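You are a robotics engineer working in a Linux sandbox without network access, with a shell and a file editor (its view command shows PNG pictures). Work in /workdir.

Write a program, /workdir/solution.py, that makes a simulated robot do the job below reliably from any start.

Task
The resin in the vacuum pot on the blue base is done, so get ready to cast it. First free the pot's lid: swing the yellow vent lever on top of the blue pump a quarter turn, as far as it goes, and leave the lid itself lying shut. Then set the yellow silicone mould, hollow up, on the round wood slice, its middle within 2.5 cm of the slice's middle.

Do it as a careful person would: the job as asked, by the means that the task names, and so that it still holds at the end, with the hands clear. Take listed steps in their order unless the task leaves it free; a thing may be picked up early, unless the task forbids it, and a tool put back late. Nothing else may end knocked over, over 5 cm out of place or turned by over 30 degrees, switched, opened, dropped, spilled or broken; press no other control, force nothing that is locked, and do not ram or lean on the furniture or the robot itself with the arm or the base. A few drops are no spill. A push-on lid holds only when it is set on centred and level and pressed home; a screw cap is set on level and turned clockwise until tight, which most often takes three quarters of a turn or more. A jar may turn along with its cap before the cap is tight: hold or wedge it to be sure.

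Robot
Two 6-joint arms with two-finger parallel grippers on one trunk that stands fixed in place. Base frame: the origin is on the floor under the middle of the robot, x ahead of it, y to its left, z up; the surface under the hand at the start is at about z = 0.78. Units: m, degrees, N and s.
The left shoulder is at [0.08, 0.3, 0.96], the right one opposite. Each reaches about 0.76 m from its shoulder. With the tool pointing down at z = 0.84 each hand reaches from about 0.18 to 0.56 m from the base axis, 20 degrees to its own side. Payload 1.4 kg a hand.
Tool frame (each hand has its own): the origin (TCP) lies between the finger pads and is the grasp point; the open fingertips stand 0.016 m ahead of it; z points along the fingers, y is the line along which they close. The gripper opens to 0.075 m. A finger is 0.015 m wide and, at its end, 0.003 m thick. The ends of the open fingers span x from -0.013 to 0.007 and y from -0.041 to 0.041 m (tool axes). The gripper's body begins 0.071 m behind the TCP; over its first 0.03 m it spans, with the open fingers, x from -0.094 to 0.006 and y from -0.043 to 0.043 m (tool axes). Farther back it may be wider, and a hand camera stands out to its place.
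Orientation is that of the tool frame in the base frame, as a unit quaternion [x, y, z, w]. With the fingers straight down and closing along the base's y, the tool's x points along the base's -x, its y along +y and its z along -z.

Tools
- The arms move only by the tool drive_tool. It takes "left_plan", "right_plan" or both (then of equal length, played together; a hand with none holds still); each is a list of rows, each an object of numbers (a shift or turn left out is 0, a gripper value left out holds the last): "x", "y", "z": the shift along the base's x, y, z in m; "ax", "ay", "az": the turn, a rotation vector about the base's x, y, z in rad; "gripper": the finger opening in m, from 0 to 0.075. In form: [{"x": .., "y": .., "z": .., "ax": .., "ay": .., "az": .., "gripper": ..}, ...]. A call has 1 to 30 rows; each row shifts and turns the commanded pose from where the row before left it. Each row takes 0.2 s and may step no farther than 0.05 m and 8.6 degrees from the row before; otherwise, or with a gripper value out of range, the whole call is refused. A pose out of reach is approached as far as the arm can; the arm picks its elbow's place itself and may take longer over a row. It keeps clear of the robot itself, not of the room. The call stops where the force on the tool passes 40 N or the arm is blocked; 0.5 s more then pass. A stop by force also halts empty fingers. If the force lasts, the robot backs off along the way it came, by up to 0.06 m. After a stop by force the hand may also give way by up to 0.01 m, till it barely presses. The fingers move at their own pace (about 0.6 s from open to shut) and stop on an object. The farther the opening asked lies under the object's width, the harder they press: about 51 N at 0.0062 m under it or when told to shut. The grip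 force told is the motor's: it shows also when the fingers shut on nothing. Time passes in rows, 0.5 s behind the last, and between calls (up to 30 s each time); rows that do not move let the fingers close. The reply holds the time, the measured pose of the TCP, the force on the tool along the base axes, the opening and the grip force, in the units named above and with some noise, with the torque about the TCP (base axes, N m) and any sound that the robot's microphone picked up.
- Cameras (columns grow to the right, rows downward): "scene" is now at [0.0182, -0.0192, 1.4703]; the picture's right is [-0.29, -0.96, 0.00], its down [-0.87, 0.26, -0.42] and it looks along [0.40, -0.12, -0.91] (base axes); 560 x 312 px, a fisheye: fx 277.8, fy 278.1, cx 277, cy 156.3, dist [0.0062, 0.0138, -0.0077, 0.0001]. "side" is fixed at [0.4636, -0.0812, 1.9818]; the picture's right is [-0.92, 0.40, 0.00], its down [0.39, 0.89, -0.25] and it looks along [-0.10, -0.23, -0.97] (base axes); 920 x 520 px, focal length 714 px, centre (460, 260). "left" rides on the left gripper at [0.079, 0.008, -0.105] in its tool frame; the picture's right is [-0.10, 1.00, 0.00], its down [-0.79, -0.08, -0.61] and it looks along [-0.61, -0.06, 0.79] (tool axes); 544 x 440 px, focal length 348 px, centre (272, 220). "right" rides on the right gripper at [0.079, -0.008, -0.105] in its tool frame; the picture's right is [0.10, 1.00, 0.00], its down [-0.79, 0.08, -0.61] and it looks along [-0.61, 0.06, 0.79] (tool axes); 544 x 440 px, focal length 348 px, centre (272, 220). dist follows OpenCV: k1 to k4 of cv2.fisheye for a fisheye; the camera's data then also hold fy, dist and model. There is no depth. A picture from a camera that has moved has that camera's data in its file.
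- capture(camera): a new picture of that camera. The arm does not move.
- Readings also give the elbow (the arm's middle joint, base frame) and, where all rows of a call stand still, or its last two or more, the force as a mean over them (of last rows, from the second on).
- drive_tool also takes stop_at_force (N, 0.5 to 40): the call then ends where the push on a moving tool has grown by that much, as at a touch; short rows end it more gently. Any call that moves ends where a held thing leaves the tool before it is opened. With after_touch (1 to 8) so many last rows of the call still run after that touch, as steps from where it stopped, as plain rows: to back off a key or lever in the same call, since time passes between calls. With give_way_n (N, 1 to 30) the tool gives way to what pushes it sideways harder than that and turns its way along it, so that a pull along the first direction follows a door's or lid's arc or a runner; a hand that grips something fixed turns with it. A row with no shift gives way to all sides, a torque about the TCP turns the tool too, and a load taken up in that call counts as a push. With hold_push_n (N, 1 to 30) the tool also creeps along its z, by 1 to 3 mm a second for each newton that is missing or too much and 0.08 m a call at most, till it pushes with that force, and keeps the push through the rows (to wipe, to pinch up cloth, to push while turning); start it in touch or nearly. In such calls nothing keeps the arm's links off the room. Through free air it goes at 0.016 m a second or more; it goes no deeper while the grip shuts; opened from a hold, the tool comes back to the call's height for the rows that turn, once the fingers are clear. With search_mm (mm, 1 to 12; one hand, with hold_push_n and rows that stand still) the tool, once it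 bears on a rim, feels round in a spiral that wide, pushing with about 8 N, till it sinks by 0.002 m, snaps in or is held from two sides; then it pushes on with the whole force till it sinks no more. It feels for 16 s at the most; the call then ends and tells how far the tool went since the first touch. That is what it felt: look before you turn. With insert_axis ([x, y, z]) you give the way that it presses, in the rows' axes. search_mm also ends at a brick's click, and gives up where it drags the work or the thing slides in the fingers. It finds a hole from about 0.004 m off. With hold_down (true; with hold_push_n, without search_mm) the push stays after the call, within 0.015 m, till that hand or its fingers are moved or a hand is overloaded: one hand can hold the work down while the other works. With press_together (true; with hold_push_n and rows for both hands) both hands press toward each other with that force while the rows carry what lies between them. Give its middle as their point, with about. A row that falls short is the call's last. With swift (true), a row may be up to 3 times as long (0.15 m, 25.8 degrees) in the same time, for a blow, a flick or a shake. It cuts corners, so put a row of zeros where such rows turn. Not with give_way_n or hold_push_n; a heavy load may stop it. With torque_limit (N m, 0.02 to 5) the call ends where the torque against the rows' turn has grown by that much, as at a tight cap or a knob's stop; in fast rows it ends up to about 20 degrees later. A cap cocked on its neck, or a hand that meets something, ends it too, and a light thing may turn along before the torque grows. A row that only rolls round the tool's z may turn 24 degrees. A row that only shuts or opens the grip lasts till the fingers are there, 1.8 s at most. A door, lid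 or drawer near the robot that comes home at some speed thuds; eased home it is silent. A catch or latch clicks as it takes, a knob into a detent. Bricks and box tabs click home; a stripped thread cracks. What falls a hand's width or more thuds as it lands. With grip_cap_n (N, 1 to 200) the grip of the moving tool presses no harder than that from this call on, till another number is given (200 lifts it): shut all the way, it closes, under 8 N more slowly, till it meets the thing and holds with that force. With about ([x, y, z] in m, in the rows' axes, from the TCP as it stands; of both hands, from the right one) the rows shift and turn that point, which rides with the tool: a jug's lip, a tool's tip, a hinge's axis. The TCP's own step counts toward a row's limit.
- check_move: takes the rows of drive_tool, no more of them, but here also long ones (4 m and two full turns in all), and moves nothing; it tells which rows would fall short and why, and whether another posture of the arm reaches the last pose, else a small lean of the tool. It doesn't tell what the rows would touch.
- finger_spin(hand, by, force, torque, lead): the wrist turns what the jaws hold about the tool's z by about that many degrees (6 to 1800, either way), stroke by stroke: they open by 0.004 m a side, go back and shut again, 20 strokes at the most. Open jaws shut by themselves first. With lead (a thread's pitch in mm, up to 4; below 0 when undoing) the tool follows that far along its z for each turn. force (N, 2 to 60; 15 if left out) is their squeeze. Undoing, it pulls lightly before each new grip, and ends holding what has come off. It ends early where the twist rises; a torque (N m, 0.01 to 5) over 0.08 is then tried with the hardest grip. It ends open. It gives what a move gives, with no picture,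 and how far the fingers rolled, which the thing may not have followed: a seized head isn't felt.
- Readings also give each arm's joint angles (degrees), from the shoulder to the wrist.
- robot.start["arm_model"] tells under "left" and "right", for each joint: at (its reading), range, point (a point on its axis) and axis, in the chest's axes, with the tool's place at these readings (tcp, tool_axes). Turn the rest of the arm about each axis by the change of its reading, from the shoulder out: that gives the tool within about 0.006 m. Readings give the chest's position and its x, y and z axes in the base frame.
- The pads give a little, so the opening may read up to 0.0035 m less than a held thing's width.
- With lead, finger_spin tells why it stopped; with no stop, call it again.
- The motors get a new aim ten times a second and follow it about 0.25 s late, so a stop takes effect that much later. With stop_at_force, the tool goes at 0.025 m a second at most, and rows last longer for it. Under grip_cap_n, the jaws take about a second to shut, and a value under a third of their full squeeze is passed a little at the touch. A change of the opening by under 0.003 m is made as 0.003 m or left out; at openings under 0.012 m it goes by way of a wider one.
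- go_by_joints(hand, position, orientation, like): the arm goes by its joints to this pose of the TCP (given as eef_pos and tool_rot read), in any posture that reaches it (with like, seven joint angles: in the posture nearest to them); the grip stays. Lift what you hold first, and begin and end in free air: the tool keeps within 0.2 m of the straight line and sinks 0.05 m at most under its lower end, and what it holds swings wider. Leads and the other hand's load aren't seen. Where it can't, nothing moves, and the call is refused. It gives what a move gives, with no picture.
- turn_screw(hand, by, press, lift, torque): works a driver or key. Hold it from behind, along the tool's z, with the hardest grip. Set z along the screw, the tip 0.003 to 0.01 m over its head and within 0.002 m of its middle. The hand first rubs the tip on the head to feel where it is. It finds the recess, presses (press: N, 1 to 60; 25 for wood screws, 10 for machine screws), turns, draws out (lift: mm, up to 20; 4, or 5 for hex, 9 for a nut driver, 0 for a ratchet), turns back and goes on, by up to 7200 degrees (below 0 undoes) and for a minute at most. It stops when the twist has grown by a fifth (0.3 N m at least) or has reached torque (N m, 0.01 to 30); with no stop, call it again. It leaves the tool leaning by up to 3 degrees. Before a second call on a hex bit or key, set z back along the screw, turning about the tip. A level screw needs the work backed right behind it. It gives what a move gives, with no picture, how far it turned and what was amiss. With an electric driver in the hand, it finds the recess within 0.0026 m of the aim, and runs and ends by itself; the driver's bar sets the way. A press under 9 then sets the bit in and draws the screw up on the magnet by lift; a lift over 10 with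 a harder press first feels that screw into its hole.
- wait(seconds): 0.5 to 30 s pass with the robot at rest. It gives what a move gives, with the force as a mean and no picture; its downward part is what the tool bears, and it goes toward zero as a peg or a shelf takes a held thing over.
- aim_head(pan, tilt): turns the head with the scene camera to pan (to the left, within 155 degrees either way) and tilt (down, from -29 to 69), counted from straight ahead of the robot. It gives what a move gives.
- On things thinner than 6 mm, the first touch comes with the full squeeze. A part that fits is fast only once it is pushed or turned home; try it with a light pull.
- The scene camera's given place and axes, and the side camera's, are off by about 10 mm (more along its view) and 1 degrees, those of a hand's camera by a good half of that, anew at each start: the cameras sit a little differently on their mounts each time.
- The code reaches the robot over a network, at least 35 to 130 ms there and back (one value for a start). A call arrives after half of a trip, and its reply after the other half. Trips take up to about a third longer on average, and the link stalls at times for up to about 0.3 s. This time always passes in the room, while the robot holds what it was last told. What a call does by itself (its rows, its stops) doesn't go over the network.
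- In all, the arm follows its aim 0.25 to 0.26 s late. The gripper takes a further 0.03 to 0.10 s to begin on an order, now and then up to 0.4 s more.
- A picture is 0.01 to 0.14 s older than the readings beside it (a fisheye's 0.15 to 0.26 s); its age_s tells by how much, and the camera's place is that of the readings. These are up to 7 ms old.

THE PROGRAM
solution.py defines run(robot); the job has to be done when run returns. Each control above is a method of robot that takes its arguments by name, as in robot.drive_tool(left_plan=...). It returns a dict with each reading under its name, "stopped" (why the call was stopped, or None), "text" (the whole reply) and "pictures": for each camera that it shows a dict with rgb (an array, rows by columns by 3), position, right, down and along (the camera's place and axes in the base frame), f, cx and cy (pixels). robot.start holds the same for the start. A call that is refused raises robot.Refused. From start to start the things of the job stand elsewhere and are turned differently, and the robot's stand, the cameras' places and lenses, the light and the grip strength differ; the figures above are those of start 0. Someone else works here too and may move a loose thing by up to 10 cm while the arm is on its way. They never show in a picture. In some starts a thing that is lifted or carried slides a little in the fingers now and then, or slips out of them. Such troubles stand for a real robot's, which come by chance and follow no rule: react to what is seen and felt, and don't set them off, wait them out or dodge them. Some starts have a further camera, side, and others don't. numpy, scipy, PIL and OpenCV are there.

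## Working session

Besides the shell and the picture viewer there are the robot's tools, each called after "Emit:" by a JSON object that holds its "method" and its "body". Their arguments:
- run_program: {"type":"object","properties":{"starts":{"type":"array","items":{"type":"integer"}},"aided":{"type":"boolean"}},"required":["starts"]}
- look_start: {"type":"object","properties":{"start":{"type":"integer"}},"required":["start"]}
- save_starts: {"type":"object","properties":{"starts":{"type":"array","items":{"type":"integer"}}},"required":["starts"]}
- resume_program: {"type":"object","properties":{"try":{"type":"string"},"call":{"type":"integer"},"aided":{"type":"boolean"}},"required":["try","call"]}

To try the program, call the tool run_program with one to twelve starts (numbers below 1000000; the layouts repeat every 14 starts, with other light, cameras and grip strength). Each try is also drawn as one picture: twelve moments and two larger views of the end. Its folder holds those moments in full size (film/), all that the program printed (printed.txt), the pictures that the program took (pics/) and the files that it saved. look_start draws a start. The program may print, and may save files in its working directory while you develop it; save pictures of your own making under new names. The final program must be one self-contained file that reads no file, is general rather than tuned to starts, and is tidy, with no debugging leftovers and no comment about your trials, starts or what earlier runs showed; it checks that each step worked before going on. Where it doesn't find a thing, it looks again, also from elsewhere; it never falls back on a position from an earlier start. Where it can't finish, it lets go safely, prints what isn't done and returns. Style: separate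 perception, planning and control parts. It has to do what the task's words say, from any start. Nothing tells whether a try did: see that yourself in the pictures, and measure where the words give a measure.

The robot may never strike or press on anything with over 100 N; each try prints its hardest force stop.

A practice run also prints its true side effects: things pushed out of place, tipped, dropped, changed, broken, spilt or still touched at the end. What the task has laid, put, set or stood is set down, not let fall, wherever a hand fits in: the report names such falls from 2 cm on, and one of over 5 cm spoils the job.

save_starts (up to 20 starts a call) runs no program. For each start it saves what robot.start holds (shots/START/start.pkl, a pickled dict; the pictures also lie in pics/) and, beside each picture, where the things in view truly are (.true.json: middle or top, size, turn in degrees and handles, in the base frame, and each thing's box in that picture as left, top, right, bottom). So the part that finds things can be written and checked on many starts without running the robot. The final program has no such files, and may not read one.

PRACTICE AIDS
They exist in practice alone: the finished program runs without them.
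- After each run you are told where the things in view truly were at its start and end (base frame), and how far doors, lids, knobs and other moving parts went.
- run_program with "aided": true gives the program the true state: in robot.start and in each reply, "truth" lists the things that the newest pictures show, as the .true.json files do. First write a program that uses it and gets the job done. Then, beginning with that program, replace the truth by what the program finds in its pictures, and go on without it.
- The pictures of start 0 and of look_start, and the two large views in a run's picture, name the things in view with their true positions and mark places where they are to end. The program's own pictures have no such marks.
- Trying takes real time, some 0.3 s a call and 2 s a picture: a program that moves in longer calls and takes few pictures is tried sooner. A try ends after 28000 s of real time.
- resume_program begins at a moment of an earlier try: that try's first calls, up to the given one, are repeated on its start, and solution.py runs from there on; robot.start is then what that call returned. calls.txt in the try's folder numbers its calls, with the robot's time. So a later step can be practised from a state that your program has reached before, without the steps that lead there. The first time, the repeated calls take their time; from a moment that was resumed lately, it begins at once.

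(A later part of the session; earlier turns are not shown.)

```bash
cd /workdir && cat src/11_fingers.py src/12_pump.py src/13_things.py
```

```text
def locate_tool(picture, nominal):
    """The tool's true pose in its own camera, from the outlines of the open fingers."""
    def place(x):
        return Pose(nominal.p + x[:3], turn(x[3:]) @ nominal.R)

    def contours(x):
        found = []
        for name, corners in (("plus", FINGER_OUTLINE[::-1]), ("minus", FINGER_OUTLINE * [1, -1, 1])):
            points, normals = trace(picture, place(x)(corners), 2.5)
            found.append(Contour(name, place, place(x).inverse()(points), normals, -picture.light, 0.06))
        return found

    shifts = np.array(list(itertools.product(np.arange(-18, 19), np.arange(-18, 19), np.arange(-20, 21, 4)))) / 1000
    score = -40 * np.linalg.norm(shifts, axis=1) ** 2
    for contour in contours(np.zeros(6)):
        pixels = picture.project(nominal(contour.points[::2]) + shifts[:, None])
        normals = 2 * contour.normals[::2]
        drop = sample(contour.cue, pixels - normals) - sample(contour.cue, pixels + normals)
        score += np.clip(drop, -0.05, 0.2).mean(axis=1)
    fit = fit_contours(picture, contours, np.r_[shifts[np.argmax(score)], 0, 0, 0], np.zeros(6),
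                       [0.006, 0.006, 0.006, 0.6, 0.6, 0.6], (4, 3, 3))
    return place(fit.x), min(fit.share("plus"), fit.share("minus"))


def gripper_mask(picture, tool, gap=OPEN):
    """The pixels that the gripper covers in its own camera."""
    finger = np.vstack([FINGER_OUTLINE, (0.006, 0.07, -0.06), (-0.06, 0.0375, -0.06)]) - [0, (OPEN - gap) / 2, 0]
    palm = np.array(list(itertools.product((-0.094, 0.008), (-0.09, 0.09), (-0.08, -0.058))))
    mask = picture.mask(tool(finger), tool(finger * [1, -1, 1]), tool(palm))
    return cv2.dilate(mask.astype(np.uint8), np.ones((9, 9), np.uint8)) > 0


def pump_contours(picture, place, angle, spacing):
    """The outlines of the pump's body, gauge and lever that the camera can see.

    `place(x)` is the pump's pose in the camera and `angle(x)` the lever's opening.
    """
    def place_lever(x):
        return place(x) @ lever_frame(angle(x))

    def contours(x):
        eye = place(x).inverse().p
        body = Contour("body", place, *silhouette(picture, place(x), BODY, spacing), picture.blue, 0.12)
        body = body.only((body.points[:, 2] > BODY_BOX[0][2] + 0.012) & ~behind_box(body.points, eye, POT_BOX))
        gauge = Contour("gauge", place, *silhouette(picture, place(x), GAUGE, spacing), -picture.blue, 0.12)
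        face = eye + (gauge.points - eye) * ((BODY_BOX[0][0] - eye[0]) / (gauge.points[:, :1] - eye[0]))
        gauge = gauge.only((eye[0] < -0.07) & (np.abs(face[:, 1]) < 0.05) & (face[:, 2] < 0.148))
        lever = Contour("lever", place_lever, *silhouette(picture, place_lever(x), LEVER, spacing / 2),
                        picture.yellow + 0.5 * picture.light * (eye[2] > LEVER_Z + 0.03), 0.2)
        lever = lever.only(~behind_box(lever_frame(angle(x))(lever.points), eye, BODY_BOX))
        return [body, gauge, lever]
    return contours


def yellow_spots(picture, size, count):
    """The pixels where patches about this many pixels wide stand out most in yellow."""
    yellow = np.maximum(picture.yellow, np.percentile(picture.yellow, 25))
    spots = cv2.GaussianBlur(yellow, (0, 0), size / 3) - cv2.GaussianBlur(yellow, (0, 0), size * 1.5)
    return [np.array(index[::-1], float) for index in peaks(spots, 0.08, int(size * 2), count)]


def fit_pump_close(picture, tip, guess, angles, slack):
    """The pump's pose and the lever's angle from a hand camera, or None.

    `guess` is the pump's expected pose, good to about `slack` near the point `tip`;
    `angles` are the lever's likely angles.
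    """
    view = picture.pose.inverse()

    def place(x):
        spin = turn(x[3:6])
        return view @ Pose(tip + spin @ (guess.p - tip) + x[:3], spin @ guess.R)

    contours = pump_contours(picture, place, lambda x: x[6], 6)
    spread = [slack] * 3 + [min(slack * 250, 5)] * 3 + [15 if len(angles) > 1 else 4]
    fits = []
    for angle in angles:
        prior = np.r_[np.zeros(6), angle]
        middle = (view @ guess @ lever_frame(angle))(LEVER.mean(axis=0))
        distance = np.linalg.norm(middle)
        spots = yellow_spots(picture, 0.014 * picture.focal[0] / distance, 3)
        shifts = [picture.pose.R @ (picture.ray(pixel) * distance - middle) for pixel in spots]
        for shift in [np.zeros(3)] + [s for s in shifts if 0.004 < np.linalg.norm(s) < 4 * slack]:
            fits.append(fit_contours(picture, contours, np.r_[shift, 0, 0, 0, angle], prior, spread,
                                     (24, 16, 12, 8, 5, 4, 3)))
    best = max(fits, key=lambda fit: sum(fit.matched.values()))
    if best.share("lever") < 0.45 or best.matched.get("body", 0) + best.matched.get("gauge", 0) < 15:
        return None
    return picture.pose @ place(best.x), best.x[6]

def find_pump(picture, angle):
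    """The pump's pose on the table from a distant picture, or None; its lever stands near `angle`.

    Each yellow spot is tried as the lever, with the blue body and plinth turned around it.
    """
    view = picture.pose.inverse()
    middle = lever_frame(angle)(LEVER.mean(axis=0))
    blue = np.clip(picture.blue - np.median(picture.blue), 0, 0.6)

    def score(pose):
        body, plinth, pot = (picture.mask((view @ pose)(cloud)) for cloud in (BODY, PLINTH, POT))
        painted = body | plinth & ~pot
        around = (cv2.dilate((painted | pot).astype(np.uint8), np.ones((9, 9), np.uint8)) > 0) & ~painted
        return blue[painted].sum() / (painted.sum() + 200) - blue[around].sum() / (around.sum() + 1)

    guesses = []
    for pixel in yellow_spots(picture, 0.014 * picture.focal[0], 20):
        ray = picture.pose.R @ picture.ray(pixel)
        spot = picture.pose.p + ray * (TABLE_Z + LEVER_Z - picture.pose.p[2]) / min(ray[2], -1e-3)
        if np.linalg.norm(spot[:2]) < 1.2:
            guesses += [Pose(spot - about_z(yaw) @ middle, about_z(yaw)) for yaw in range(0, 360, 8)]

    found = []
    for guess in sorted(guesses, key=score, reverse=True)[:6]:
        def place(x, guess=guess):
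            """Shift and turn on the table, with the camera's own error in height and tilt."""
            tilt = Pose(np.zeros(3), turn(view.R @ [x[5], x[6], 0]))
            return tilt @ view @ level_pose(*(guess.p + x[:3]), guess.yaw + x[3])

        fit = fit_contours(picture, pump_contours(picture, place, lambda x: angle + x[4], 3), np.zeros(7),
                           np.zeros(7), [0.05, 0.05, 0.01, 15, 8, 1.0, 1.0], (8, 6, 5, 4, 3, 3, 3))
        whole = picture.shows(picture.project(place(fit.x)(BODY))).all()
        if whole and min(fit.share("body"), fit.share("lever")) > 0.55 and score(picture.pose @ place(fit.x)) > 0.05:
            found.append((sum(fit.matched.values()),
                          level_pose(*(guess.p[:2] + fit.x[:2]), TABLE_Z, guess.yaw + fit.x[3])))
    return max(found, key=lambda item: item[0])[1] if found else None


class TopView:
    """A picture redrawn as seen from above, on a level square around a spot."""
    STEP, PAD = 0.0025, 30

    def __init__(self, picture, middle, half):
        steps = np.arange(-half, half, self.STEP)
        self.points = middle + np.dstack([*np.meshgrid(steps, steps), np.zeros((len(steps),) * 2)])
        seen = picture.pose.inverse()(self.points)
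        self.pixels = picture.project(seen)
        covered = sample(picture.hidden.astype(np.float32), self.pixels) > 0
        self.valid = picture.shows(self.pixels, 1) & (seen[..., 2] > 0.02) & ~covered

    def match(self, cue, outline, inside, outside):
        """For each spot, how clearly the cue drops across an outline laid there (up to 1)."""
        image = np.where(self.valid, cv2.GaussianBlur(sample(cue, self.pixels), (0, 0), 0.6), np.nan)
        padded = np.pad(image, self.PAD, constant_values=np.nan)

        def at(offset):
            u, v = self.PAD + np.round(offset / self.STEP).astype(int)
            return padded[v:v + len(image), u:u + len(image)]

        drops = np.array([at(point - inside * out) - np.fmin.reduce([at(point + step * out) for step in outside])
                          for point, out in zip(outline, unit(outline))])
        seen = np.sum(np.isfinite(drops), axis=0)
        return np.nansum(np.clip(drops / 0.4, -1, 1), axis=0) / (0.85 * np.maximum(seen, len(outline) / 3) + 0.15 * len(outline))


def fit_level(picture, guess, shape, cue, least):
    """Fit the outline of a thing that lies about level near `guess`; returns its pose and the share matched."""
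    start = picture.pose.inverse() @ guess
    scale = picture.focal[0] / np.linalg.norm(start.p)

    def place(x):
        return start @ Pose(x[:3], turn([x[3], x[4], 0]) @ about_z(x[5]))

    def contours(x):
        return [Contour("outline", place, *silhouette(picture, place(x), shape, max(2.0, 0.003 * scale)), cue, least)]

    reaches = [max(3, int(scale * reach)) for reach in (0.01, 0.007, 0.005, 0.004, 0.003)]
    fit = fit_contours(picture, contours, np.zeros(6), np.zeros(6),
                       [0.02, 0.02, 0.012, picture.doubt, picture.doubt, 15], reaches, max(1.5, 0.0016 * scale))
    return picture.pose @ place(fit.x), fit.share("outline")


def shades(picture, cue, pose, outline, z):
    """A cue's values along a level outline in a thing's frame; NaN where that is not in view."""
    pixels = picture.project((picture.pose.inverse() @ pose)(np.c_[outline, np.full(len(outline), z)]))[None]
    seen = picture.shows(pixels, 1) & (sample(picture.hidden.astype(np.float32), pixels) == 0)
    return np.where(seen, sample(cue, pixels), np.nan)


def middling(values):
    """The median of the values that are known."""
    return np.nanmedian(values) if np.isfinite(values).any() else np.nan


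def find_mould(picture, near, half):
    """The mould's pose, or None, searching a square of half-width `half` around `near`."""
    top = TopView(picture, near + UP * MOULD_HEIGHT / 2, half)
    yaws = np.arange(0, 180, 15)
    match = np.array([top.match(picture.yellow, (SQUARISH[::3] * MOULD_HALF) @ about_z(yaw)[:2, :2].T, 0.006, [0.007])
                      for yaw in yaws])
    for row, column in peaks(match.max(axis=0), 0.6, 10, 4):
        guess = level_pose(*top.points[row, column, :2], near[2], yaws[np.argmax(match[:, row, column])])
        pose, share = fit_level(picture, guess, MOULD, picture.yellow, 0.15)
        if share > 0.6 and middling(shades(picture, picture.yellow, pose, RIM, MOULD_HEIGHT)) > 0.45:
            return pose
    return None


def find_slice(picture, near, half, mould):
    """The slice's pose, or None, searching a square of half-width `half` around `near`.

    It is a light wooden disc with a dark heart and dark bark; the mould may cover part of it.
    """
    picture = picture.without(picture.mask((picture.pose.inverse() @ mould)(MOULD * [1.03, 1.03, 1])))
    top = TopView(picture, near + UP * SLICE_HEIGHT, half)
    match = top.match(picture.light, ROUND[::2] * FACE_RADIUS, 0.007, [-0.001, 0.002, 0.005, 0.008])
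    neutral = np.percentile(picture.blue, 90)
    for row, column in peaks(match, 0.35, 10, 8):
        pose, share = fit_level(picture, level_pose(*top.points[row, column, :2], near[2], 0), FACE, picture.light, 0.12)

        def ring(cue, radius, pose=pose):
            return middling(shades(picture, cue, pose, ROUND * radius, SLICE_HEIGHT))

        wooden = ring(picture.blue, 0.038) < neutral - 0.25 and abs(
            ring(picture.yellow, 0.038) - ring(picture.yellow, 0.07)) < 0.2
        pale_heart = ring(picture.light, 0.033) - ring(picture.light, 0.006) < 0.12
        if share > 0.85 and wooden and not pale_heart:
            return pose
    return None


def shows_hollow(picture, mould):
    """Whether the mould's upper side has a hollow, which is darker along its walls than the rim."""
    rim, hollow = (shades(picture, picture.light, mould, outline, MOULD_HEIGHT) for outline in (RIM, HOLLOW))
    return middling(rim - hollow) > 0.03


def upright(pose, about):
    """A pose seen through a slightly tilted camera, turned level about a point of the hand."""
    tilt = turn(np.degrees(np.cross(pose.R[:, 2], UP)))
    return level_pose(*(about + tilt @ (pose.p - about)), azimuth(tilt @ pose.R[:, 0]))


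def resting(picture, pose, z):
    """A pose seen from afar, slid along the line of sight to the height at which it must lie."""
    eye = picture.pose.p
    return level_pose(*(eye + (pose.p - eye) * (z - eye[2]) / (pose.p[2] - eye[2])), pose.yaw)
```

```bash
cd /workdir && cat src/20_arm.py src/21_plan.py
```

```text
# ---------------------------------------------------------------------------
# Planning
# ---------------------------------------------------------------------------

class ArmModel:
    """Closed-form kinematics of one arm: base yaw, three pitch joints, wrist yaw, roll."""
    MOVING = [0, 1, 3, 4, 5, 6]

    def __init__(self, start, side):
        model = start["arm_model"][side]
        chest = Pose(np.array(start["chest position"]), np.array(start["chest axes"]).T)
        points, axes = chest(model["point"]), np.array(model["axis"]) @ chest.R.T
        tool = chest @ Pose(np.array(model["tcp"]), np.array(model["tool_axes"]).T)
        wrist = points[5] + axes[5] * np.dot(points[6] - points[5], axes[5])
        self.base = np.r_[points[0, :2], points[1, 2]]
        self.offset, self.upper, self.fore, self.link = np.linalg.norm(
            np.diff([self.base, points[1], points[3], points[4], wrist], axis=0), axis=1)
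        self.wrist = tool.inverse()(wrist)
        angles, own_axes, _, _ = self._geometry(tool)
        self.sign = np.sign(np.sum(own_axes * axes[self.MOVING], axis=1))
        self.zero = np.array(model["at"])[self.MOVING] - self.sign * angles
        self.range = np.array(model["range"])[self.MOVING]

    def _geometry(self, tool):
        wrist, (x, y, z) = tool(self.wrist), tool.R.T
        out = unit((wrist - self.base) * [1, 1, 0])
        side = np.array([-out[1], out[0], 0])
        ahead = unit(z - side * (z @ side))
        normal = out * -ahead[2] + UP * (ahead @ out)
        shoulder, knuckle = self.base + self.offset * out, wrist - self.link * ahead
        far, high = (knuckle - shoulder) @ out, knuckle[2] - shoulder[2]
        span = np.hypot(far, high)
        bend = np.arccos(np.clip((span ** 2 - self.upper ** 2 - self.fore ** 2) / (2 * self.upper * self.fore), -1, 1))
        dip = -np.arctan2(high, far) - np.arctan2(self.fore * np.sin(bend), self.upper + self.fore * np.cos(bend))
        angles = [np.arctan2(out[1], out[0]), dip, bend, np.arctan2(-ahead[2], ahead @ out) - dip - bend,
                  np.arcsin(np.clip(z @ side, -1, 1)), np.arctan2(normal @ y, -normal @ x)]
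        elbow = shoulder + self.upper * (np.cos(dip) * out - np.sin(dip) * UP)
        return (np.degrees(angles), np.array([UP, side, side, side, normal, z]), self.upper + self.fore - span,
                np.array([shoulder, elbow, knuckle, wrist]))

    def solve(self, tool):
        """The joint angles for a tool pose, the reach to spare and the least angle left to a joint's end."""
        angles, _, slack, _ = self._geometry(tool)
        joints = wrap(self.zero + self.sign * angles)
        return joints, slack, np.min(np.minimum(joints - self.range[:, 0], self.range[:, 1] - joints))


@dataclass(frozen=True)
class Aim:
    """A goal for the tool: the TCP's place, and where the fingers point."""
    p: np.ndarray
    yaw: float
    pitch: float

    @classmethod
    def putting(cls, point, place, yaw, pitch):
        """The aim that puts a point of the tool at a place."""
        return cls(place - tool_axes(yaw, pitch) @ point, yaw, pitch)

    @classmethod
    def of(cls, tool):
        yaw = azimuth(tool.R[:, 1]) - 90
        return cls(tool.p, yaw, np.degrees(np.arctan2(-tool.R[2, 2], tool.R[:, 2] @ heading(yaw))))

    @property
    def pose(self):
        return Pose(self.p, tool_axes(self.yaw, self.pitch))

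    def shifted(self, shift):
        return replace(self, p=self.p + shift)


def wrist_turn(model, aim):
    """The tool's yaw counted from the direction in which the arm stretches."""
    return wrap(aim.yaw - azimuth(aim.p - model.base))


def line(model, start, end):
    """Aims along a straight move; the wrist turns the way that keeps it off its ends."""
    swing = wrap(azimuth(end.p - model.base) - azimuth(start.p - model.base))
    yaw = swing + wrist_turn(model, end) - wrist_turn(model, start)
    shares = np.linspace(0, 1, 2 + int(abs(yaw) / 45))[1:]
    return [Aim(start.p + s * (end.p - start.p), start.yaw + s * yaw, start.pitch + s * (end.pitch - start.pitch))
            for s in shares]


TUCK_RADIUS = 0.28


def tucked(model, bearing):
    """The hand drawn in, above all that stands on the table, on this side of its shoulder."""
    return Aim(model.base + TUCK_RADIUS * heading(bearing) + 0.05 * UP, bearing, 65.0)


def route(model, start, end):
    """A way that lifts the hand, draws it in, swings it round the shoulder and reaches out again."""
    bearing = azimuth(start.p - model.base)
    outward = np.linalg.norm((start.p - model.base)[:2]) - TUCK_RADIUS
    rise = np.clip(model.base[2] - start.p[2], 0, 0.05)
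    lifted = start.shifted(UP * rise - heading(bearing) * np.clip(outward, 0, 0.03))
    swing = wrap(azimuth(end.p - model.base) - bearing)
    arc = [tucked(model, bearing + s * swing) for s in np.linspace(0, 1, 2 + int(abs(swing) / 20))]
    return [lifted] + line(model, lifted, arc[0]) + arc[1:] + line(model, arc[-1], end)


# The lever is pushed round with the inner face of the open -y finger, which stays clear of the pot.
PUSH_TIP = np.array([0.0, -OPEN / 2, 0.016])
PUSH_Z, OVERLAP, STAND_OFF, OVERSHOOT = LEVER_Z - 0.002, 0.012, 0.011, 0.01


@dataclass(frozen=True)
class Push:
    """How the hand stands for the lever: its yaw in the pump's frame and its pitch."""
    side: str
    yaw: float
    pitch: float

    def aim(self, pump, angle, gap, back=0.0):
        """The finger `gap` short of touching the lever at this angle, drawn back by `back`."""
        along, ahead = heading(-90 - angle), heading(-180 - angle)
        if angle + self.yaw < 90:
            tip = LEVER_REACH * along + OVERLAP * heading(self.yaw) - gap * heading(self.yaw + 90)
        else:
            tip = (LEVER_REACH - OVERLAP) * along - gap * ahead
        tip = tip - LEVER_HALF_WIDTH * ahead - back * heading(self.yaw) + PUSH_Z * UP
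        return Aim.putting(PUSH_TIP, pump(tip), pump.yaw + self.yaw, self.pitch)

    def stroke(self, pump, angle):
        """From touching the lever to pressing it on its stop; a finger nearly square to it drags it by friction."""
        press = np.interp(self.yaw, (10, 40), (0.008, 0.004))
        angles = np.arange(LEVER_TRAVEL, angle, -6)[::-1]
        return ([self.aim(pump, angle, gap) for gap in np.arange(STAND_OFF, -press, -0.003)]
                + [self.aim(pump, a, -press) for a in (angle, *angles)] + [self.aim(pump, LEVER_TRAVEL, -OVERSHOOT)])

    def viewpoint(self, model, pump):
        """Above and before the lever, with the pump's top and front in the hand's camera."""
        place = self.aim(pump, 0, STAND_OFF, 0.06).p + 0.07 * UP
        inward = unit((model.base - place) * [1, 1, 0])
        aims = (Aim(place + step * inward, pump.yaw + self.yaw - 10, 40.0) for step in np.arange(0, 0.3, 0.005))
        return next((aim for aim in aims if model.solve(aim.pose)[1] > 0.015), None)


def plan_push(models, pump):
    """The hand and stance that reach the whole stroke, as much from the lever's side as can be."""
    def merit(push):
        ends = (push.aim(pump, 0, STAND_OFF), push.aim(pump, LEVER_TRAVEL, -OVERSHOOT))
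        slack, margin = np.min([models[push.side].solve(aim.pose)[1:] for aim in ends], axis=0)
        if slack < -0.03 or margin < 3:
            return -np.inf
        return np.sqrt(60 * push.yaw) + 0.3 * push.pitch - 1500 * max(0, 0.015 - slack) - 2 * max(0, 15 - margin)

    best = max(itertools.starmap(Push, itertools.product(models, range(2, 63, 2), range(0, 31, 5))), key=merit)
    return best if np.isfinite(merit(best)) else None


# The mould is taken across its width, with the fingertips on what it lies on.
GRASP_TIP = np.array([0.002, 0.0, 0.016])
HOVER, ABOVE, CARRY = 0.09, 0.033, 0.015
LEAST_COMFORT = -0.3


def clearance(tool, obstacles):
    """The least distance from the hand to the obstacles, each a frame with a box in it."""
    points = tool(HAND)
    distances = []
    for frame, (low, high) in obstacles:
        local = frame.inverse()(points)
        distances.append(np.linalg.norm(np.maximum(np.maximum(low - local, local - high), 0), axis=1).min())
    return min(distances)


def comfort(model, aim, obstacles):
    """How easily the arm holds an aim and hovers above it: 1 is at ease, 0 is tight."""
    rates = [1.0]
    for pose in (aim.pose, aim.shifted(HOVER * UP).pose):
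        _, slack, margin = model.solve(pose)
        rates += [slack / 0.05, (margin - 3) / 17, (clearance(pose, obstacles) - 0.01) / 0.03]
    return min(rates)


def plan_put(model, held, place, start, obstacles):
    """The aim that sets the tool point `held` at a place, tilted as at `start`, and its merit."""
    def merit(aim):
        return comfort(model, aim, obstacles) - abs(wrap(aim.yaw - start.yaw)) / 600

    best = max((Aim.putting(held, place, start.yaw + yaw, start.pitch) for yaw in range(0, 360, 10)), key=merit)
    return best, merit(best)


def side_steps(model, aim, obstacles):
    """Aims beside this one from which the hand's camera sees past what the hand holds, the easiest first."""
    aims = [aim.shifted(0.06 * heading(aim.yaw + side)) for side in (65, -65, 0)]
    rated = sorted(((comfort(model, step, obstacles), step) for step in aims), key=lambda pair: -pair[0])
    return [step for ease, step in rated if ease > LEAST_COMFORT]


def plan_pick(models, mould, place, obstacles):
    """The side and aim for taking the mould such that the same hand can set it down at a place."""
    options = []
    for side, flip, pitch in itertools.product(models, (0, 180), range(55, 121, 5)):
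        pick = Aim.putting(GRASP_TIP, mould.p, mould.yaw + flip, pitch)
        ease = comfort(models[side], pick, obstacles[side])
        if ease > LEAST_COMFORT:
            ease = min(ease, plan_put(models[side], GRASP_TIP, place, pick, obstacles[side])[1])
            stretch = np.linalg.norm(mould.p - models[side].base) + np.linalg.norm(place - models[side].base)
            if ease > LEAST_COMFORT:
                options.append((min(ease, 0.6) - abs(pitch - 85) / 100 - stretch / 2, side, pick))
    return max(options, key=lambda option: option[0])[1:] if options else None
```

```bash
cd /workdir && cat src/30_arm.py src/31_job.py; cat dev/debug.py
```

```text
# ---------------------------------------------------------------------------
# Control
# ---------------------------------------------------------------------------

FAST, SLOW, GENTLE = 0.03, 0.01, 0.004  # metres a row
GRIP_FORCE = 25
MOST_BIAS = 0.03


class Setback(Exception):
    """A step went wrong; it may be tried again."""


class Arm:
    """One arm with its gripper and camera.

    The joints are soft, so the arm is sent to its aim plus a `bias` that `settle` learns.
    """

    def __init__(self, robot, side):
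        self.robot, self.side = robot, side
        self.model = ArmModel(robot.start, side)
        self._read(robot.start)
        self.command, self.bias = self.pose, np.zeros(3)
        self.home = self.aim = Aim.of(self.pose)
        self.nominal = Picture(robot.start["pictures"][side]).pose.inverse() @ self.pose
        self.tool, self.tool_quality = self.nominal, 0.0

    def _read(self, reply):
        rotation = Rotation.from_quat(reply[f"{self.side}_tool_rot"]).as_matrix()
        self.pose = Pose(np.array(reply[f"{self.side}_eef_pos"], float), rotation)
        self.gap = reply[f"{self.side}_finger_gap"]

    def _drive(self, rows, **options):
        for done in range(0, len(rows), 30):
            reply = self.robot.drive_tool(**{f"{self.side}_plan": rows[done:done + 30]}, **options)
            self._read(reply)
            if reply["stopped"]:
                self.command, self.aim, self.bias = self.pose, Aim.of(self.pose), np.zeros(3)
                raise Setback(f"the {self.side} arm was stopped: {reply['stopped']}")

    def move(self, aims, step=FAST):
        rows = []
        for aim in aims:
            goal = aim.pose.shifted(self.bias)
            shift, rotation = goal.p - self.command.p, turn_between(self.command.R, goal.R)
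            count = int(np.ceil(max(np.linalg.norm(shift) / step, np.linalg.norm(rotation) / (200 * step), 1)))
            values = (np.r_[shift, np.radians(rotation)] / count).tolist()
            rows += [dict(zip(("x", "y", "z", "ax", "ay", "az"), values))] * count
            self.command, self.aim = goal, aim
        self._drive(rows)

    def travel(self, aim):
        self.bias = np.zeros(3)
        self.move(route(self.model, self.aim, aim))

    def miss(self, point):
        """How far a point of the tool is from where the aim wants it."""
        return self.aim.pose(point) - self.pose(point)

    def settle(self, point, tolerance=0.002, effort=0.03):
        """Work against friction and sag until a point of the tool is in place.

        The bias changes by `effort` at most, which limits the force where something is in the way.
        """
        low, high = np.maximum(self.bias - effort, -MOST_BIAS), np.minimum(self.bias + effort, MOST_BIAS)
        before = np.full(3, np.inf)
        for _ in range(8):
            miss = self.miss(point)
            stuck = np.abs(miss - before) < 0.0007
            nudge = np.sign(miss) * np.clip(np.abs(miss), 0.005 * stuck, 0.012) * (np.abs(miss) > tolerance * 0.7)
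            bias = np.clip(self.bias + nudge, low, high)
            if np.abs(miss).max() < tolerance or np.allclose(bias, self.bias):
                return
            self.bias, before = bias, miss
            self.move([self.aim], SLOW)

    def grip(self, opening):
        self._drive([{"gripper": opening}], grip_cap_n=GRIP_FORCE)
        self._drive([{"gripper": opening}] * 2)

    def wait(self, seconds):
        self._read(self.robot.wait(seconds=seconds))

    def look(self):
        """A picture whose camera is placed as the fingers in it show, so that it agrees with the arm's readings."""
        self.wait(0.5)
        picture = Picture(self.robot.capture(camera=self.side)["pictures"][self.side])
        if self.gap > OPEN - 0.001 and self.tool_quality < 0.85:
            tool, quality = locate_tool(picture, self.nominal)
            if quality > self.tool_quality:
                self.tool, self.tool_quality = tool, quality
        picture.pose = picture.pose @ self.nominal @ self.tool.inverse()
        picture.hidden, picture.doubt = gripper_mask(picture, self.tool, self.gap), 3.0
        return picture


class Job:
    """The two steps, each tried until it is seen to have worked."""
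    HEAD_VIEWS = ((0, 55), (-45, 50), (45, 50), (0, 69), (-90, 50), (90, 50))
    WORK_AREA = (np.array([0.3, 0.0, TABLE_Z]), 0.7)
    CENTRED = 0.016

    def __init__(self, robot):
        self.robot = robot
        self.arms = {side: Arm(robot, side) for side in ("left", "right")}
        self.models = {side: arm.model for side, arm in self.arms.items()}
        self.chest = Pose(np.array(robot.start["chest position"]), np.array(robot.start["chest axes"]).T)
        self.pump = None
        self.last_seen = None

    # Looking from afar

    def head_picture(self, pan, tilt):
        self.robot.aim_head(pan=float(pan), tilt=float(tilt))
        self.robot.wait(seconds=0.5)
        return Picture(self.robot.capture(camera="scene")["pictures"]["scene"])

    def far_pictures(self):
        """Pictures of the room from all sides; at last with the arms drawn out of the way."""
        for arms_aside in (False, True):
            if arms_aside:
                for side, bearing in (("left", 75), ("right", -75)):
                    self.arms[side].travel(tucked(self.models[side], bearing))
            for pan, tilt in self.HEAD_VIEWS:
                yield self.head_picture(pan, tilt)
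            if "side" in self.robot.start["pictures"]:
                yield Picture(self.robot.capture(camera="side")["pictures"]["side"])

    def search(self, name, find):
        found = first(map(find, self.far_pictures()))
        if found is None:
            raise Setback(f"{name} could not be found")
        return found

    def rest(self, arm):
        arm.travel(tucked(arm.model, azimuth(arm.home.p - arm.model.base)))

    # Step one: the lever

    def see_pump(self, arm, guess, angles, slack):
        """The pump as the hand's camera shows it, the same turned level, and the lever's angle."""
        for _ in range(2):
            picture, tip = arm.look(), arm.pose(PUSH_TIP)
            found = fit_pump_close(picture, tip, guess, angles, slack)
            if found is not None:
                return found[0], upright(found[0], tip), found[1]
        raise Setback("the hand's camera does not show the pump clearly")

    def line_up(self, arm, push, seen, pump, angle):
        """Bring the finger in beside the lever's back, a little low, correcting by the hand's camera."""
        def aim(back):
            return push.aim(pump, angle, STAND_OFF, back).shifted(-0.005 * UP * (back == 0))

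        for back, tolerance in ((0.05, 0.02), (0.025, 0.006), (0.0, 0.003)):
            for _ in range(3):
                arm.move([aim(back)], SLOW if back > 0.03 else GENTLE)
                arm.settle(PUSH_TIP, max(0.002, tolerance / 2))
                seen, pump, angle = self.see_pump(arm, seen, [angle], 0.015)
                miss = np.linalg.norm((aim(back).pose(PUSH_TIP) - arm.pose(PUSH_TIP)) * [1, 1, 0.5])
                if miss < tolerance:
                    break
        if miss > 0.015:
            raise Setback("the finger does not get to the lever")
        return pump, angle

    def push_lever(self, arm, push, pump, angle):
        """Push the lever round in short steps, since the hand dips where the stretched arm turns back."""
        for aim in push.stroke(pump, angle):
            arm.move([aim], GENTLE)
            arm.settle(PUSH_TIP, 0.004, 0.015)
        arm.bias *= UP
        arm.move([push.aim(pump, LEVER_TRAVEL, STAND_OFF)], GENTLE)

    def swing_lever(self):
        self.pump = self.search("the pump", lambda picture: first(find_pump(picture, angle) for angle in LEVER_ANGLES))
        push = plan_push(self.models, self.pump)
        viewpoint = push and push.viewpoint(self.models[push.side], self.pump)
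        if viewpoint is None:
            raise Setback("the lever is out of reach")
        arm = self.arms[push.side]
        try:
            arm.travel(viewpoint)
            seen, before = self.pump, -np.inf
            for _ in range(4):
                seen, pump, angle = self.see_pump(arm, seen, LEVER_ANGLES, 0.025)
                at_stop = before > LEVER_TRAVEL - 8 and abs(angle - before) < 1.5
                if angle > LEVER_TRAVEL - 2.5 or at_stop:
                    return
                before = angle
                push = plan_push({arm.side: arm.model}, pump) or push
                try:
                    self.push_lever(arm, push, *self.line_up(arm, push, seen, pump, angle))
                finally:
                    arm.move([arm.aim.shifted(-0.06 * heading(arm.aim.yaw))], SLOW)
                    arm.bias = np.zeros(3)
                    arm.move([viewpoint], SLOW * 1.5)
            raise Setback("the lever does not go all the way")
        finally:
            self.rest(arm)

    # Step two: the mould

    def obstacles(self, side):
        other = next(arm for arm in self.arms.values() if arm.side != side)
        return [(self.chest, CHEST_BOX), (self.pump, BODY_BOX), (self.pump, POT_BOX), (self.pump, PLINTH_BOX),
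                (other.pose, (HAND.min(axis=0) - [0.03, 0.03, 0.15], HAND.max(axis=0) + 0.03))]

    def survey(self):
        """The mould's and the slice's poses, both from one distant picture."""
        def find_both(picture):
            mould = find_mould(picture, *self.WORK_AREA)
            disc = mould and find_slice(picture, *self.WORK_AREA, mould)
            if disc is None:
                return None
            disc, raised = resting(picture, disc, TABLE_Z), resting(picture, mould, TABLE_Z + SLICE_HEIGHT)
            return (raised if offset(raised, disc) < SLICE_RADIUS else resting(picture, mould, TABLE_Z)), disc

        return self.search("the mould and the slice", find_both)

    def see_mould(self, arm, near):
        for _ in range(2):
            picture = arm.look()
            mould = find_mould(picture, near, 0.16)
            if mould is not None:
                return picture, mould
        raise Setback("the hand's camera does not show the mould")

    def pick(self, arm, pick, mould):
        """Come down round the mould, correcting by the hand's camera, and take it."""
        def aim(height):
            yaw = pick.yaw + wrap(mould.yaw - pick.yaw, 180)
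            return Aim.putting(GRASP_TIP, mould.p + height * UP, yaw, pick.pitch)

        obstacles = self.obstacles(arm.side)
        least = min(comfort(arm.model, pick, obstacles) - 0.6, 0)
        arm.travel(aim(HOVER))
        height = HOVER
        for _ in range(10):
            picture, seen = self.see_mould(arm, mould.p)
            tip = arm.pose(GRASP_TIP)
            mould = upright(seen, tip)
            along, across, above = np.abs(mould.inverse()(tip))
            askew = abs(wrap(mould.yaw - arm.aim.yaw, 180))
            if height == 0 and along < 0.01 and across < 0.006 and above < 0.004 and askew < 10:
                arm.grip(0.0)
                if not 0.04 < arm.gap < 0.068:
                    raise Setback("the fingers did not take the mould")
                return
            if height == HOVER and not shows_hollow(picture, seen):
                raise Setback("the mould does not lie hollow up")
            if comfort(arm.model, aim(0), obstacles) < least:
                raise Setback("the mould lies where this hand cannot take it")
            lined_up = height < HOVER and along < 0.01 and across < (0.004 if height else 0.006) and askew < 10
            if height == 0 and not lined_up:
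                arm.move([arm.aim.shifted(ABOVE * UP)], SLOW)
            height = 0.0 if lined_up else ABOVE
            arm.move([aim(height)], GENTLE if lined_up else SLOW)
            arm.settle(GRASP_TIP, 0.002, 0.008 if lined_up else 0.03)
        raise Setback("the fingers do not get round the mould")

    def look_past_mould(self, arm, held, top):
        """The tool point under the held mould's middle, and the middle of the slice's face if it shows."""
        picture, mould = self.see_mould(arm, arm.pose(held))
        held = arm.pose.inverse()(mould.p)
        if np.linalg.norm(held - GRASP_TIP) > 0.04 or arm.gap < 0.04:
            raise Setback("the mould has slipped from the fingers")
        disc = find_slice(picture, top - SLICE_HEIGHT * UP, 0.16, mould)
        return held, disc and upright(disc, mould.p).p + SLICE_HEIGHT * UP

    def look_from_aside(self, arm, held, top):
        """Take the mould out of the camera's way to find the slice."""
        for aim in side_steps(arm.model, arm.aim, self.obstacles(arm.side)):
            arm.move([aim], SLOW)
            arm.settle(held, 0.003)
            seen = self.look_past_mould(arm, held, top)[1]
            if seen is not None:
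                return seen
        raise Setback("the slice is not where it was")

    def carry(self, arm, top):
        """Carry the mould low to over the slice, which the hand's camera finds there.

        Returns the tool point under the mould's middle and the middle of the slice's face.
        """
        held, sighted = GRASP_TIP, False
        for _ in range(6):
            goal, merit = plan_put(arm.model, held, top + CARRY * UP, arm.aim, self.obstacles(arm.side))
            if merit < LEAST_COMFORT:
                raise Setback("the slice lies where this hand cannot reach it")
            arm.move(line(arm.model, arm.aim, goal), SLOW)
            arm.settle(held, 0.003)
            held, seen = self.look_past_mould(arm, held, top)
            if seen is not None:
                top = seen
            elif not sighted:
                top = self.look_from_aside(arm, held, top)
            sighted = True
            if np.linalg.norm((top - arm.pose(held))[:2]) < 0.006:
                return held, top
        raise Setback("the mould could not be lined up with the slice")

    def put(self, arm, disc, lift):
        """Lift the mould by `lift`, set it on the slice, or else back where it was taken."""
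        taken = arm.aim
        try:
            arm.move([taken.shifted((lift + CARRY) * UP)], GENTLE)
            arm.settle(GRASP_TIP, 0.004)
            held, top = self.carry(arm, np.r_[disc.p[:2], taken.pose(GRASP_TIP)[2] + lift])
        except Setback:
            arm.wait(1.5)
            if arm.gap > 0.04:
                arm.move(line(arm.model, arm.aim, taken.shifted((lift + CARRY) * UP)) + [taken], SLOW)
            raise
        arm.move([Aim.putting(held, top, arm.aim.yaw, arm.aim.pitch)], GENTLE)
        arm.settle(held, 0.003, 0.006)
        return top

    def let_go(self, arm):
        if arm.gap < OPEN - 0.003:
            arm.grip(OPEN)
        arm.move([arm.aim.shifted(0.06 * UP)], SLOW)

    def inspect(self, arm, top):
        """The mould and the slice as the hand's camera shows them from above."""
        picture, mould = self.see_mould(arm, top)
        if not shows_hollow(picture, mould):
            raise Setback("the mould does not lie hollow up")
        disc = find_slice(picture, top - SLICE_HEIGHT * UP, 0.16, mould)
        return disc and (upright(mould, mould.p), upright(disc, mould.p))

    def set_mould(self):
        (mould, disc), self.last_seen = self.last_seen or self.survey(), None
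        if offset(mould, disc) < self.CENTRED:
            return
        obstacles = {side: self.obstacles(side) for side in self.arms}
        plan = plan_pick(self.models, mould, disc.p + SLICE_HEIGHT * UP, obstacles)
        if plan is None:
            raise Setback("no hand reaches both the mould and the slice")
        arm = self.arms[plan[0]]
        try:
            try:
                self.pick(arm, plan[1], mould)
                top = self.put(arm, disc, 0.0 if offset(mould, disc) < SLICE_RADIUS else SLICE_HEIGHT)
            finally:
                self.let_go(arm)
            self.last_seen = self.inspect(arm, top)
        finally:
            self.rest(arm)
        if self.last_seen is None or offset(*self.last_seen) > self.CENTRED:
            raise Setback("the mould is not seen to lie centred on the slice")


def offset(one, other):
    return np.linalg.norm((one.p - other.p)[:2])


def attempt(step, tries):
    """Whether a step worked within so many tries."""
    for _ in range(tries):
        try:
            step()
            return True
        except Setback as setback:
            print(f"Setback: {setback}.")
    return False


def run(robot):
    job = Job(robot)
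    if not attempt(job.swing_lever, 3):
        print("Not done: the vent lever is not at its stop, and the mould is not on the slice.")
    elif not attempt(job.set_mould, 7):
        print("Not done: the pot is vented, but the mould is not seen to lie centred on the slice.")
    else:
        print("Done: the pot is vented and the mould lies on the slice.")

# ---- development logging ----
import builtins, traceback
np.set_printoptions(precision=1, suppress=True, linewidth=170)
_LOG = open('log.txt', 'w'); _N = [0]; _T = {}; _SAVE = []
def log(*a): builtins.print(f'[{_N[0]}]', *a, file=_LOG, flush=True)
def print(*a): builtins.print(*a); log('PRINT', *a)
class _Spy:
    def __init__(s, r): s._r = r; s.start = r.start; s.Refused = r.Refused; s.note(r.start)
    def note(s, r):
        for t in r.get('truth', []) or []: _T[t['name']] = t
    def __getattr__(s, name):
        f = getattr(s._r, name)
        def g(*a, **k):
            r = f(*a, **k); _N[0] += 1; s.note(r); _T['clock'] = r.get('clock', _T.get('clock'))
            for sd in ('left', 'right'):
                if sd + '_ft_force' in r: _T[sd] = np.array(r[sd + '_ft_force']); _T[sd + 'q'] = np.array(r[sd + '_joint angles'])
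            if r.get('stopped'): log('STOP', r['stopped'])
            if name == 'drive_tool' and ('short' in r['text'] or 'sound' in r['text'] or 'heard' in r['text']): log('TEXT', [l for l in r['text'].split('\n') if 'short' in l or 'sound' in l or 'heard' in l])
            return r
        return g
def _fmt(r):
    if isinstance(r, Pose): return f'{r.p * 1000} yaw {r.yaw:.1f} up {np.degrees(r.R[:2, 2])}'
    if isinstance(r, tuple): return ' ; '.join(map(_fmt, r))
    if isinstance(r, Aim): return f'Aim {r.p * 1000} {r.yaw:.0f} {r.pitch:.0f}'
    return f'{r:.3f}' if isinstance(r, float) else str(r)
def _watch(name, keep=False):
    f = globals()[name]
    def g(*a, **k):
        if keep:
            import pickle
            p = a[0]; _SAVE.append((_N[0], name, p.pose.p, p.pose.R, p.doubt, np.packbits(p.hidden), [(x.p, x.R) if isinstance(x, Pose) else x for x in a[1:]], dict(_T))); pickle.dump(_SAVE, open('calls.pkl', 'wb'))
        r = f(*a, **k); log(name, _fmt(r)); return r
    globals()[name] = g
for _n in ('find_pump', 'fit_pump_close', 'find_mould', 'find_slice', 'shows_hollow'): _watch(_n, True)
for _n in ('plan_push', 'plan_pick'): _watch(_n)
def _method(cls, name, after):
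    f = getattr(cls, name)
    def g(s, *a, **k):
        r = f(s, *a, **k); after(s, a, r); return r
    setattr(cls, name, g)
def _tr():
    m = _T.get('yellow silicone mould', {}); v = _T.get('vent valve', {})
    return f"t={_T.get('clock')} lever {v.get('now')} mould {m.get('centre')} {m.get('yaw')} tilt {m.get('tilt')}"
_method(Arm, 'settle', lambda s, a, r: log('  settled miss', s.miss(a[0]) * 1000, 'bias', s.bias * 1000, 'F', _T.get(s.side), 'lever', _T.get('vent valve', {}).get('now')))
_method(Arm, 'grip', lambda s, a, r: log('  grip', a, s.gap, 'F', _T.get(s.side)))
_method(Arm, 'move', lambda s, a, r: len(a[0]) > 8 and log('  moved', len(a[0]), 'miss', s.miss(np.zeros(3)) * 1000, 'F', _T.get(s.side), _tr()))
_method(Arm, 'look', lambda s, a, r: log('look', s.side, 'tip', s.pose([0, 0, 0.016]) * 1000, f'q{s.tool_quality:.2f}', _tr()))
_method(Job, 'see_pump', lambda s, a, r: log('  tip in pump', r[1].inverse()(a[0].pose(PUSH_TIP)) * 1000, f'angle {r[2]:.1f}'))
_method(Job, 'see_mould', lambda s, a, r: log('  tip in mould', upright(r[1], a[0].pose(GRASP_TIP)).inverse()(a[0].pose(GRASP_TIP)) * 1000))
def _joints(s, a, r):
    q = _T[s.side + 'q'][ArmModel.MOVING]; c, slack, _ = s.model.solve(s.command)
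    log('    J', s.side, 'q', q, 'e', q - c, f'slack {slack * 1000:.0f}', 'miss', s.miss(PUSH_TIP) * 1000, 'bias', s.bias * 1000, 'lev', _T.get('vent valve', {}).get('now'))
_method(Arm, 'move', _joints)
_run = run
def run(robot):
    try: _run(_Spy(robot))
    except Exception: log(traceback.format_exc()); raise
    log('END', _tr())
```

```bash
cd /workdir && cat dev/t_pc2.py; cat dev/rs.py; cat dev/lib.py; cat dev/t_pc.py; ls runs; ls runs/013_start11 runs/013_start11/pics | head -50
```

```text
from lib import *
import lib
from multiprocessing import Pool
G=fit_pump_close.__globals__
orig=pump_contours
def variant(v):
    def pc(picture,place,angle,spacing):
        c=orig(picture,place,angle,spacing)
        def contours(x):
            b,g,l=c(x); eye=place(x).inverse().p
            if 'n' in v and np.linalg.norm(eye-[-.06,0,.11])<.2: return [b,l]
            return [b,g,l]
        return contours
    return pc
def one(a):
    run,v=a; G['pump_contours']=variant(v); seen=None; out=[]; ang=0
    for n,name,pic,args,T,f in calls(run,['fit_pump_close']):
        tip,guess,angles,slack=args
        if len(angles)>1:
            if seen is not None: break
        else: guess=seen; angles=[ang]; slack=0.006 if 't' in v and len(out)>1 else slack
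        r=fit_pump_close(pic,tip,guess,angles,slack)
        if r is None: out.append(None); continue
        seen,ang=r; out.append(np.r_[seen((lever_frame(ang))([LEVER_REACH,0,LEVER_Z]))*1000,ang])
    A=np.array([o for o in out[1:] if o is not None])
    return f'{np.ptp(A[:,:2],axis=0).max():4.1f} z{np.ptp(A[:,2]):4.1f} a{A[-1,3]:4.1f} {sum(o is None for o in out)}'
runs=[os.path.basename(r) for r in sorted(glob.glob('/workdir/runs/01[234]_*'))]; V=['','n','t','nt']
R=Pool(2).map(one,[(r,v) for r in runs for v in V])
for i,r in enumerate(runs): print(f'{r:12}',' | '.join(R[i*len(V):(i+1)*len(V)]))
"""Compact summary of run logs."""
import sys,re,numpy as np
for run in sys.argv[1:]:
    L=open(f'{run}/log.txt').read().split('\n')
    num=lambda s:np.array([float(x) for x in re.findall(r'-?\d+\.?\d*',s)])
    ev=[];stroke=[];lever=True;F=0
    for l in L:
        if 'plan_pick' in l: lever=False; ev.append('PICK'+l.split(']')[-1])
        m=re.search(r'settled miss \[(.*?)\] bias \[(.*?)\] F \[(.*?)\] lever (\S+)',l)
        if m:
            F=max(F,np.linalg.norm(num(m[3])))
            if lever and m[4]!='None' and 0<float(m[4])<90: stroke.append(num(m[1]))
        if 'fit_pump_close' in l: ev.append('p-' if 'None' in l else 'p'+l.split(';')[-1].strip().split('.')[0])
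        if 'find_pump' in l: ev.append('P-' if 'None' in l else 'P')
        if 'find_mould' in l: ev.append('m-' if 'None' in l else 'm')
        if 'find_slice' in l: ev.append('s-' if 'None' in l else 's')
        if 'grip (' in l: ev.append('G'+l.split(')')[1].split()[0])
        if 'STOP' in l or 'TEXT' in l or 'Setback' in l or 'Traceback' in l or 'Not done' in l: ev.append('<'+l[:130]+'>')
    S=np.array(stroke) if stroke else np.zeros((1,3))
    print(run.split('/')[-1],f'F{F:.0f} dz{S[:,2].min():.0f}..{S[:,2].max():.0f} dxy{np.linalg.norm(S[:,:2],axis=1).max():.0f}',*ev)
import glob,json,pickle,sys,time
for _f in sorted(glob.glob('/workdir/src/*.py')): exec(compile(open(_f).read(),_f,'exec'))
np.set_printoptions(precision=3,suppress=True,linewidth=170)
def load(path):
    d=json.load(open(path+'.json')); d['rgb']=cv2.imread(path+'.png')[:,:,::-1]; return Picture(d)
def nominal(side):
    s=1 if side=='left' else -1
    C=Rotation.from_matrix(np.array([[-.098*s,.9952,0],[-.7874,-.0776*s,-.6116],[-.6086,-.06*s,.7912]]).T).as_matrix()
    return Pose(np.array([.079,.008*s,-.1055]),C).inverse()
def canvas(pic,g=0.7): return np.ascontiguousarray(((pic.rgb/255)**g*255).astype(np.uint8)[:,:,::-1])
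def dots(im,uv,col=(0,255,0)):
    for u,v in np.round(uv).astype(int):
        if 0<=u<im.shape[1] and 0<=v<im.shape[0]: im[v,u]=col; im[min(v+1,im.shape[0]-1),u]=col
def montage(ims,cols,out='/workdir/dev/m0.png',sc=1):
    h=max(i.shape[0] for i in ims);w=max(i.shape[1] for i in ims);rows=-(-len(ims)//cols); M=np.zeros((rows*h,cols*w,3),np.uint8)
    for k,i in enumerate(ims): M[k//cols*h:k//cols*h+i.shape[0],k%cols*w:k%cols*w+i.shape[1]]=i
    cv2.imwrite(out,cv2.resize(M,None,fx=sc,fy=sc,interpolation=cv2.INTER_AREA))
def truth(s):
    t={}
    for f in sorted(glob.glob(f'/workdir/shots/{s}/pics/*.true.json')):
        for th in json.load(open(f))['things']: t[th['name']]=th
    v=t['vent valve']; m=t['yellow silicone mould']; w=t['large wood slice face']
    d=np.array(v['handles'][0])-v['pivot']; h=round((azimuth(d)+90)/45)*45
    return dict(pump=level_pose(*v['pivot'][:2],.78,h),mould=level_pose(*m['centre'][:2],.78,m['yaw']+90),slice=level_pose(*w['top'][:2],.78,0))
def ortho(pic,frame,half,step,z=0):
    g=np.arange(-half,half,step); X,Y=np.meshgrid(g,-g); P=np.stack([X,Y,0*X+z],-1)
    return sample(pic.rgb,pic.project(frame(P)))
import os,re
def calls(run,names=None):
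    """Replay records: (index, name, picture, args, truth, file)."""
    recs=pickle.load(open(f'/workdir/runs/{run}/calls.pkl','rb'))
    files=[f[:-5] for f in sorted(glob.glob(f'/workdir/runs/{run}/pics/*.json')) if 'true' not in f and not os.path.basename(f).startswith('000')]
    lines=[l for l in open(f'/workdir/runs/{run}/calls.txt')]
    order=sorted({r[0] for r in recs})
    P=[np.array(json.load(open(f+'.json'))['position']) for f in files]
    k=-1;last=None
    for n,name,p,R,doubt,hid,args,T in recs:
        if n!=last:
            k+=1;last=n
            while np.linalg.norm(P[k]-p)>0.03: k+=1
        if names and name not in names: continue
        pic=load(files[k]); pic.pose=Pose(p,R); pic.doubt=doubt; pic.hidden=np.unpackbits(hid)[:pic.light.size].reshape(pic.light.shape)>0
        yield n,name,pic,[Pose(*a) if isinstance(a,tuple) and len(a)==2 and np.shape(a[1])==(3,3) else a for a in args],T,files[k]
def draw(pic,pose=None,clouds=(),label=''):
    im=canvas(pic,0.8); e=cv2.morphologyEx(pic.hidden.astype(np.uint8),cv2.MORPH_GRADIENT,np.ones((2,2)))>0; im[e]=(0,0,255)
    if pose is not None:
        for c in clouds:
            v=pic.pose.inverse()@pose; dots(im,pic.project(v(silhouette(pic,v,c,3)[0])))
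    cv2.putText(im,label,(3,14),0,.5,(0,255,255)); return im
from lib import *
ims=[]
for run in sys.argv[1:]:
  for n,name,pic,args,T,f in calls(os.path.basename(run),['fit_pump_close']):
    r=fit_pump_close(pic,*args); pose,ang=r or (args[1],args[2][0])
    print(run[-7:],n,'cam in pump',pose.inverse()(pic.pose.p)*1000,'pump',pose.p*1000,np.degrees(pose.R[:2,2]),f'{pose.yaw:.1f} {ang:.1f}',r is not None)
    ims.append(draw(pic,pose,(BODY,GAUGE,lever_frame(ang)(LEVER)),f'{n}'))
montage(ims[:12],4,sc=.8)
002_start3
003_start9
004_start0
004_start1
004_start10
004_start3
005_start1
005_start10
005_start3
006_start1
006_start3
007_start1
007_start15
008_start1
008_start12
011_start0
011_start1
011_start3
012_start0
012_start1
012_start10
012_start3
013_start11
013_start12
013_start13
013_start15
013_start2
013_start3
013_start4
013_start5
013_start6
013_start7
013_start8
013_start9
014_start15
014_start4
runs/013_start11:
calls.pkl
calls.txt
film
film.png
log.txt
pics
printed.txt
solution.py

runs/013_start11/pics:
000_left.json
000_left.png
000_right.json
000_right.png
000_scene.json
000_scene.png
000_side.json
000_side.png
003_scene.json
003_scene.png
008_right.json
008_right.png
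012_right.json
012_right.png
018_right.json
018_right.png
022_right.json
022_right.png
028_right.json
028_right.png
034_right.json
034_right.png
040_right.json
040_right.png
089_right.json
089_right.png
094_scene.json
094_scene.png
099_right.json
099_right.png
103_right.json
103_right.png
107_right.json
107_right.png
116_right.json
116_right.png
119_right.json
119_right.png
124_right.json
```

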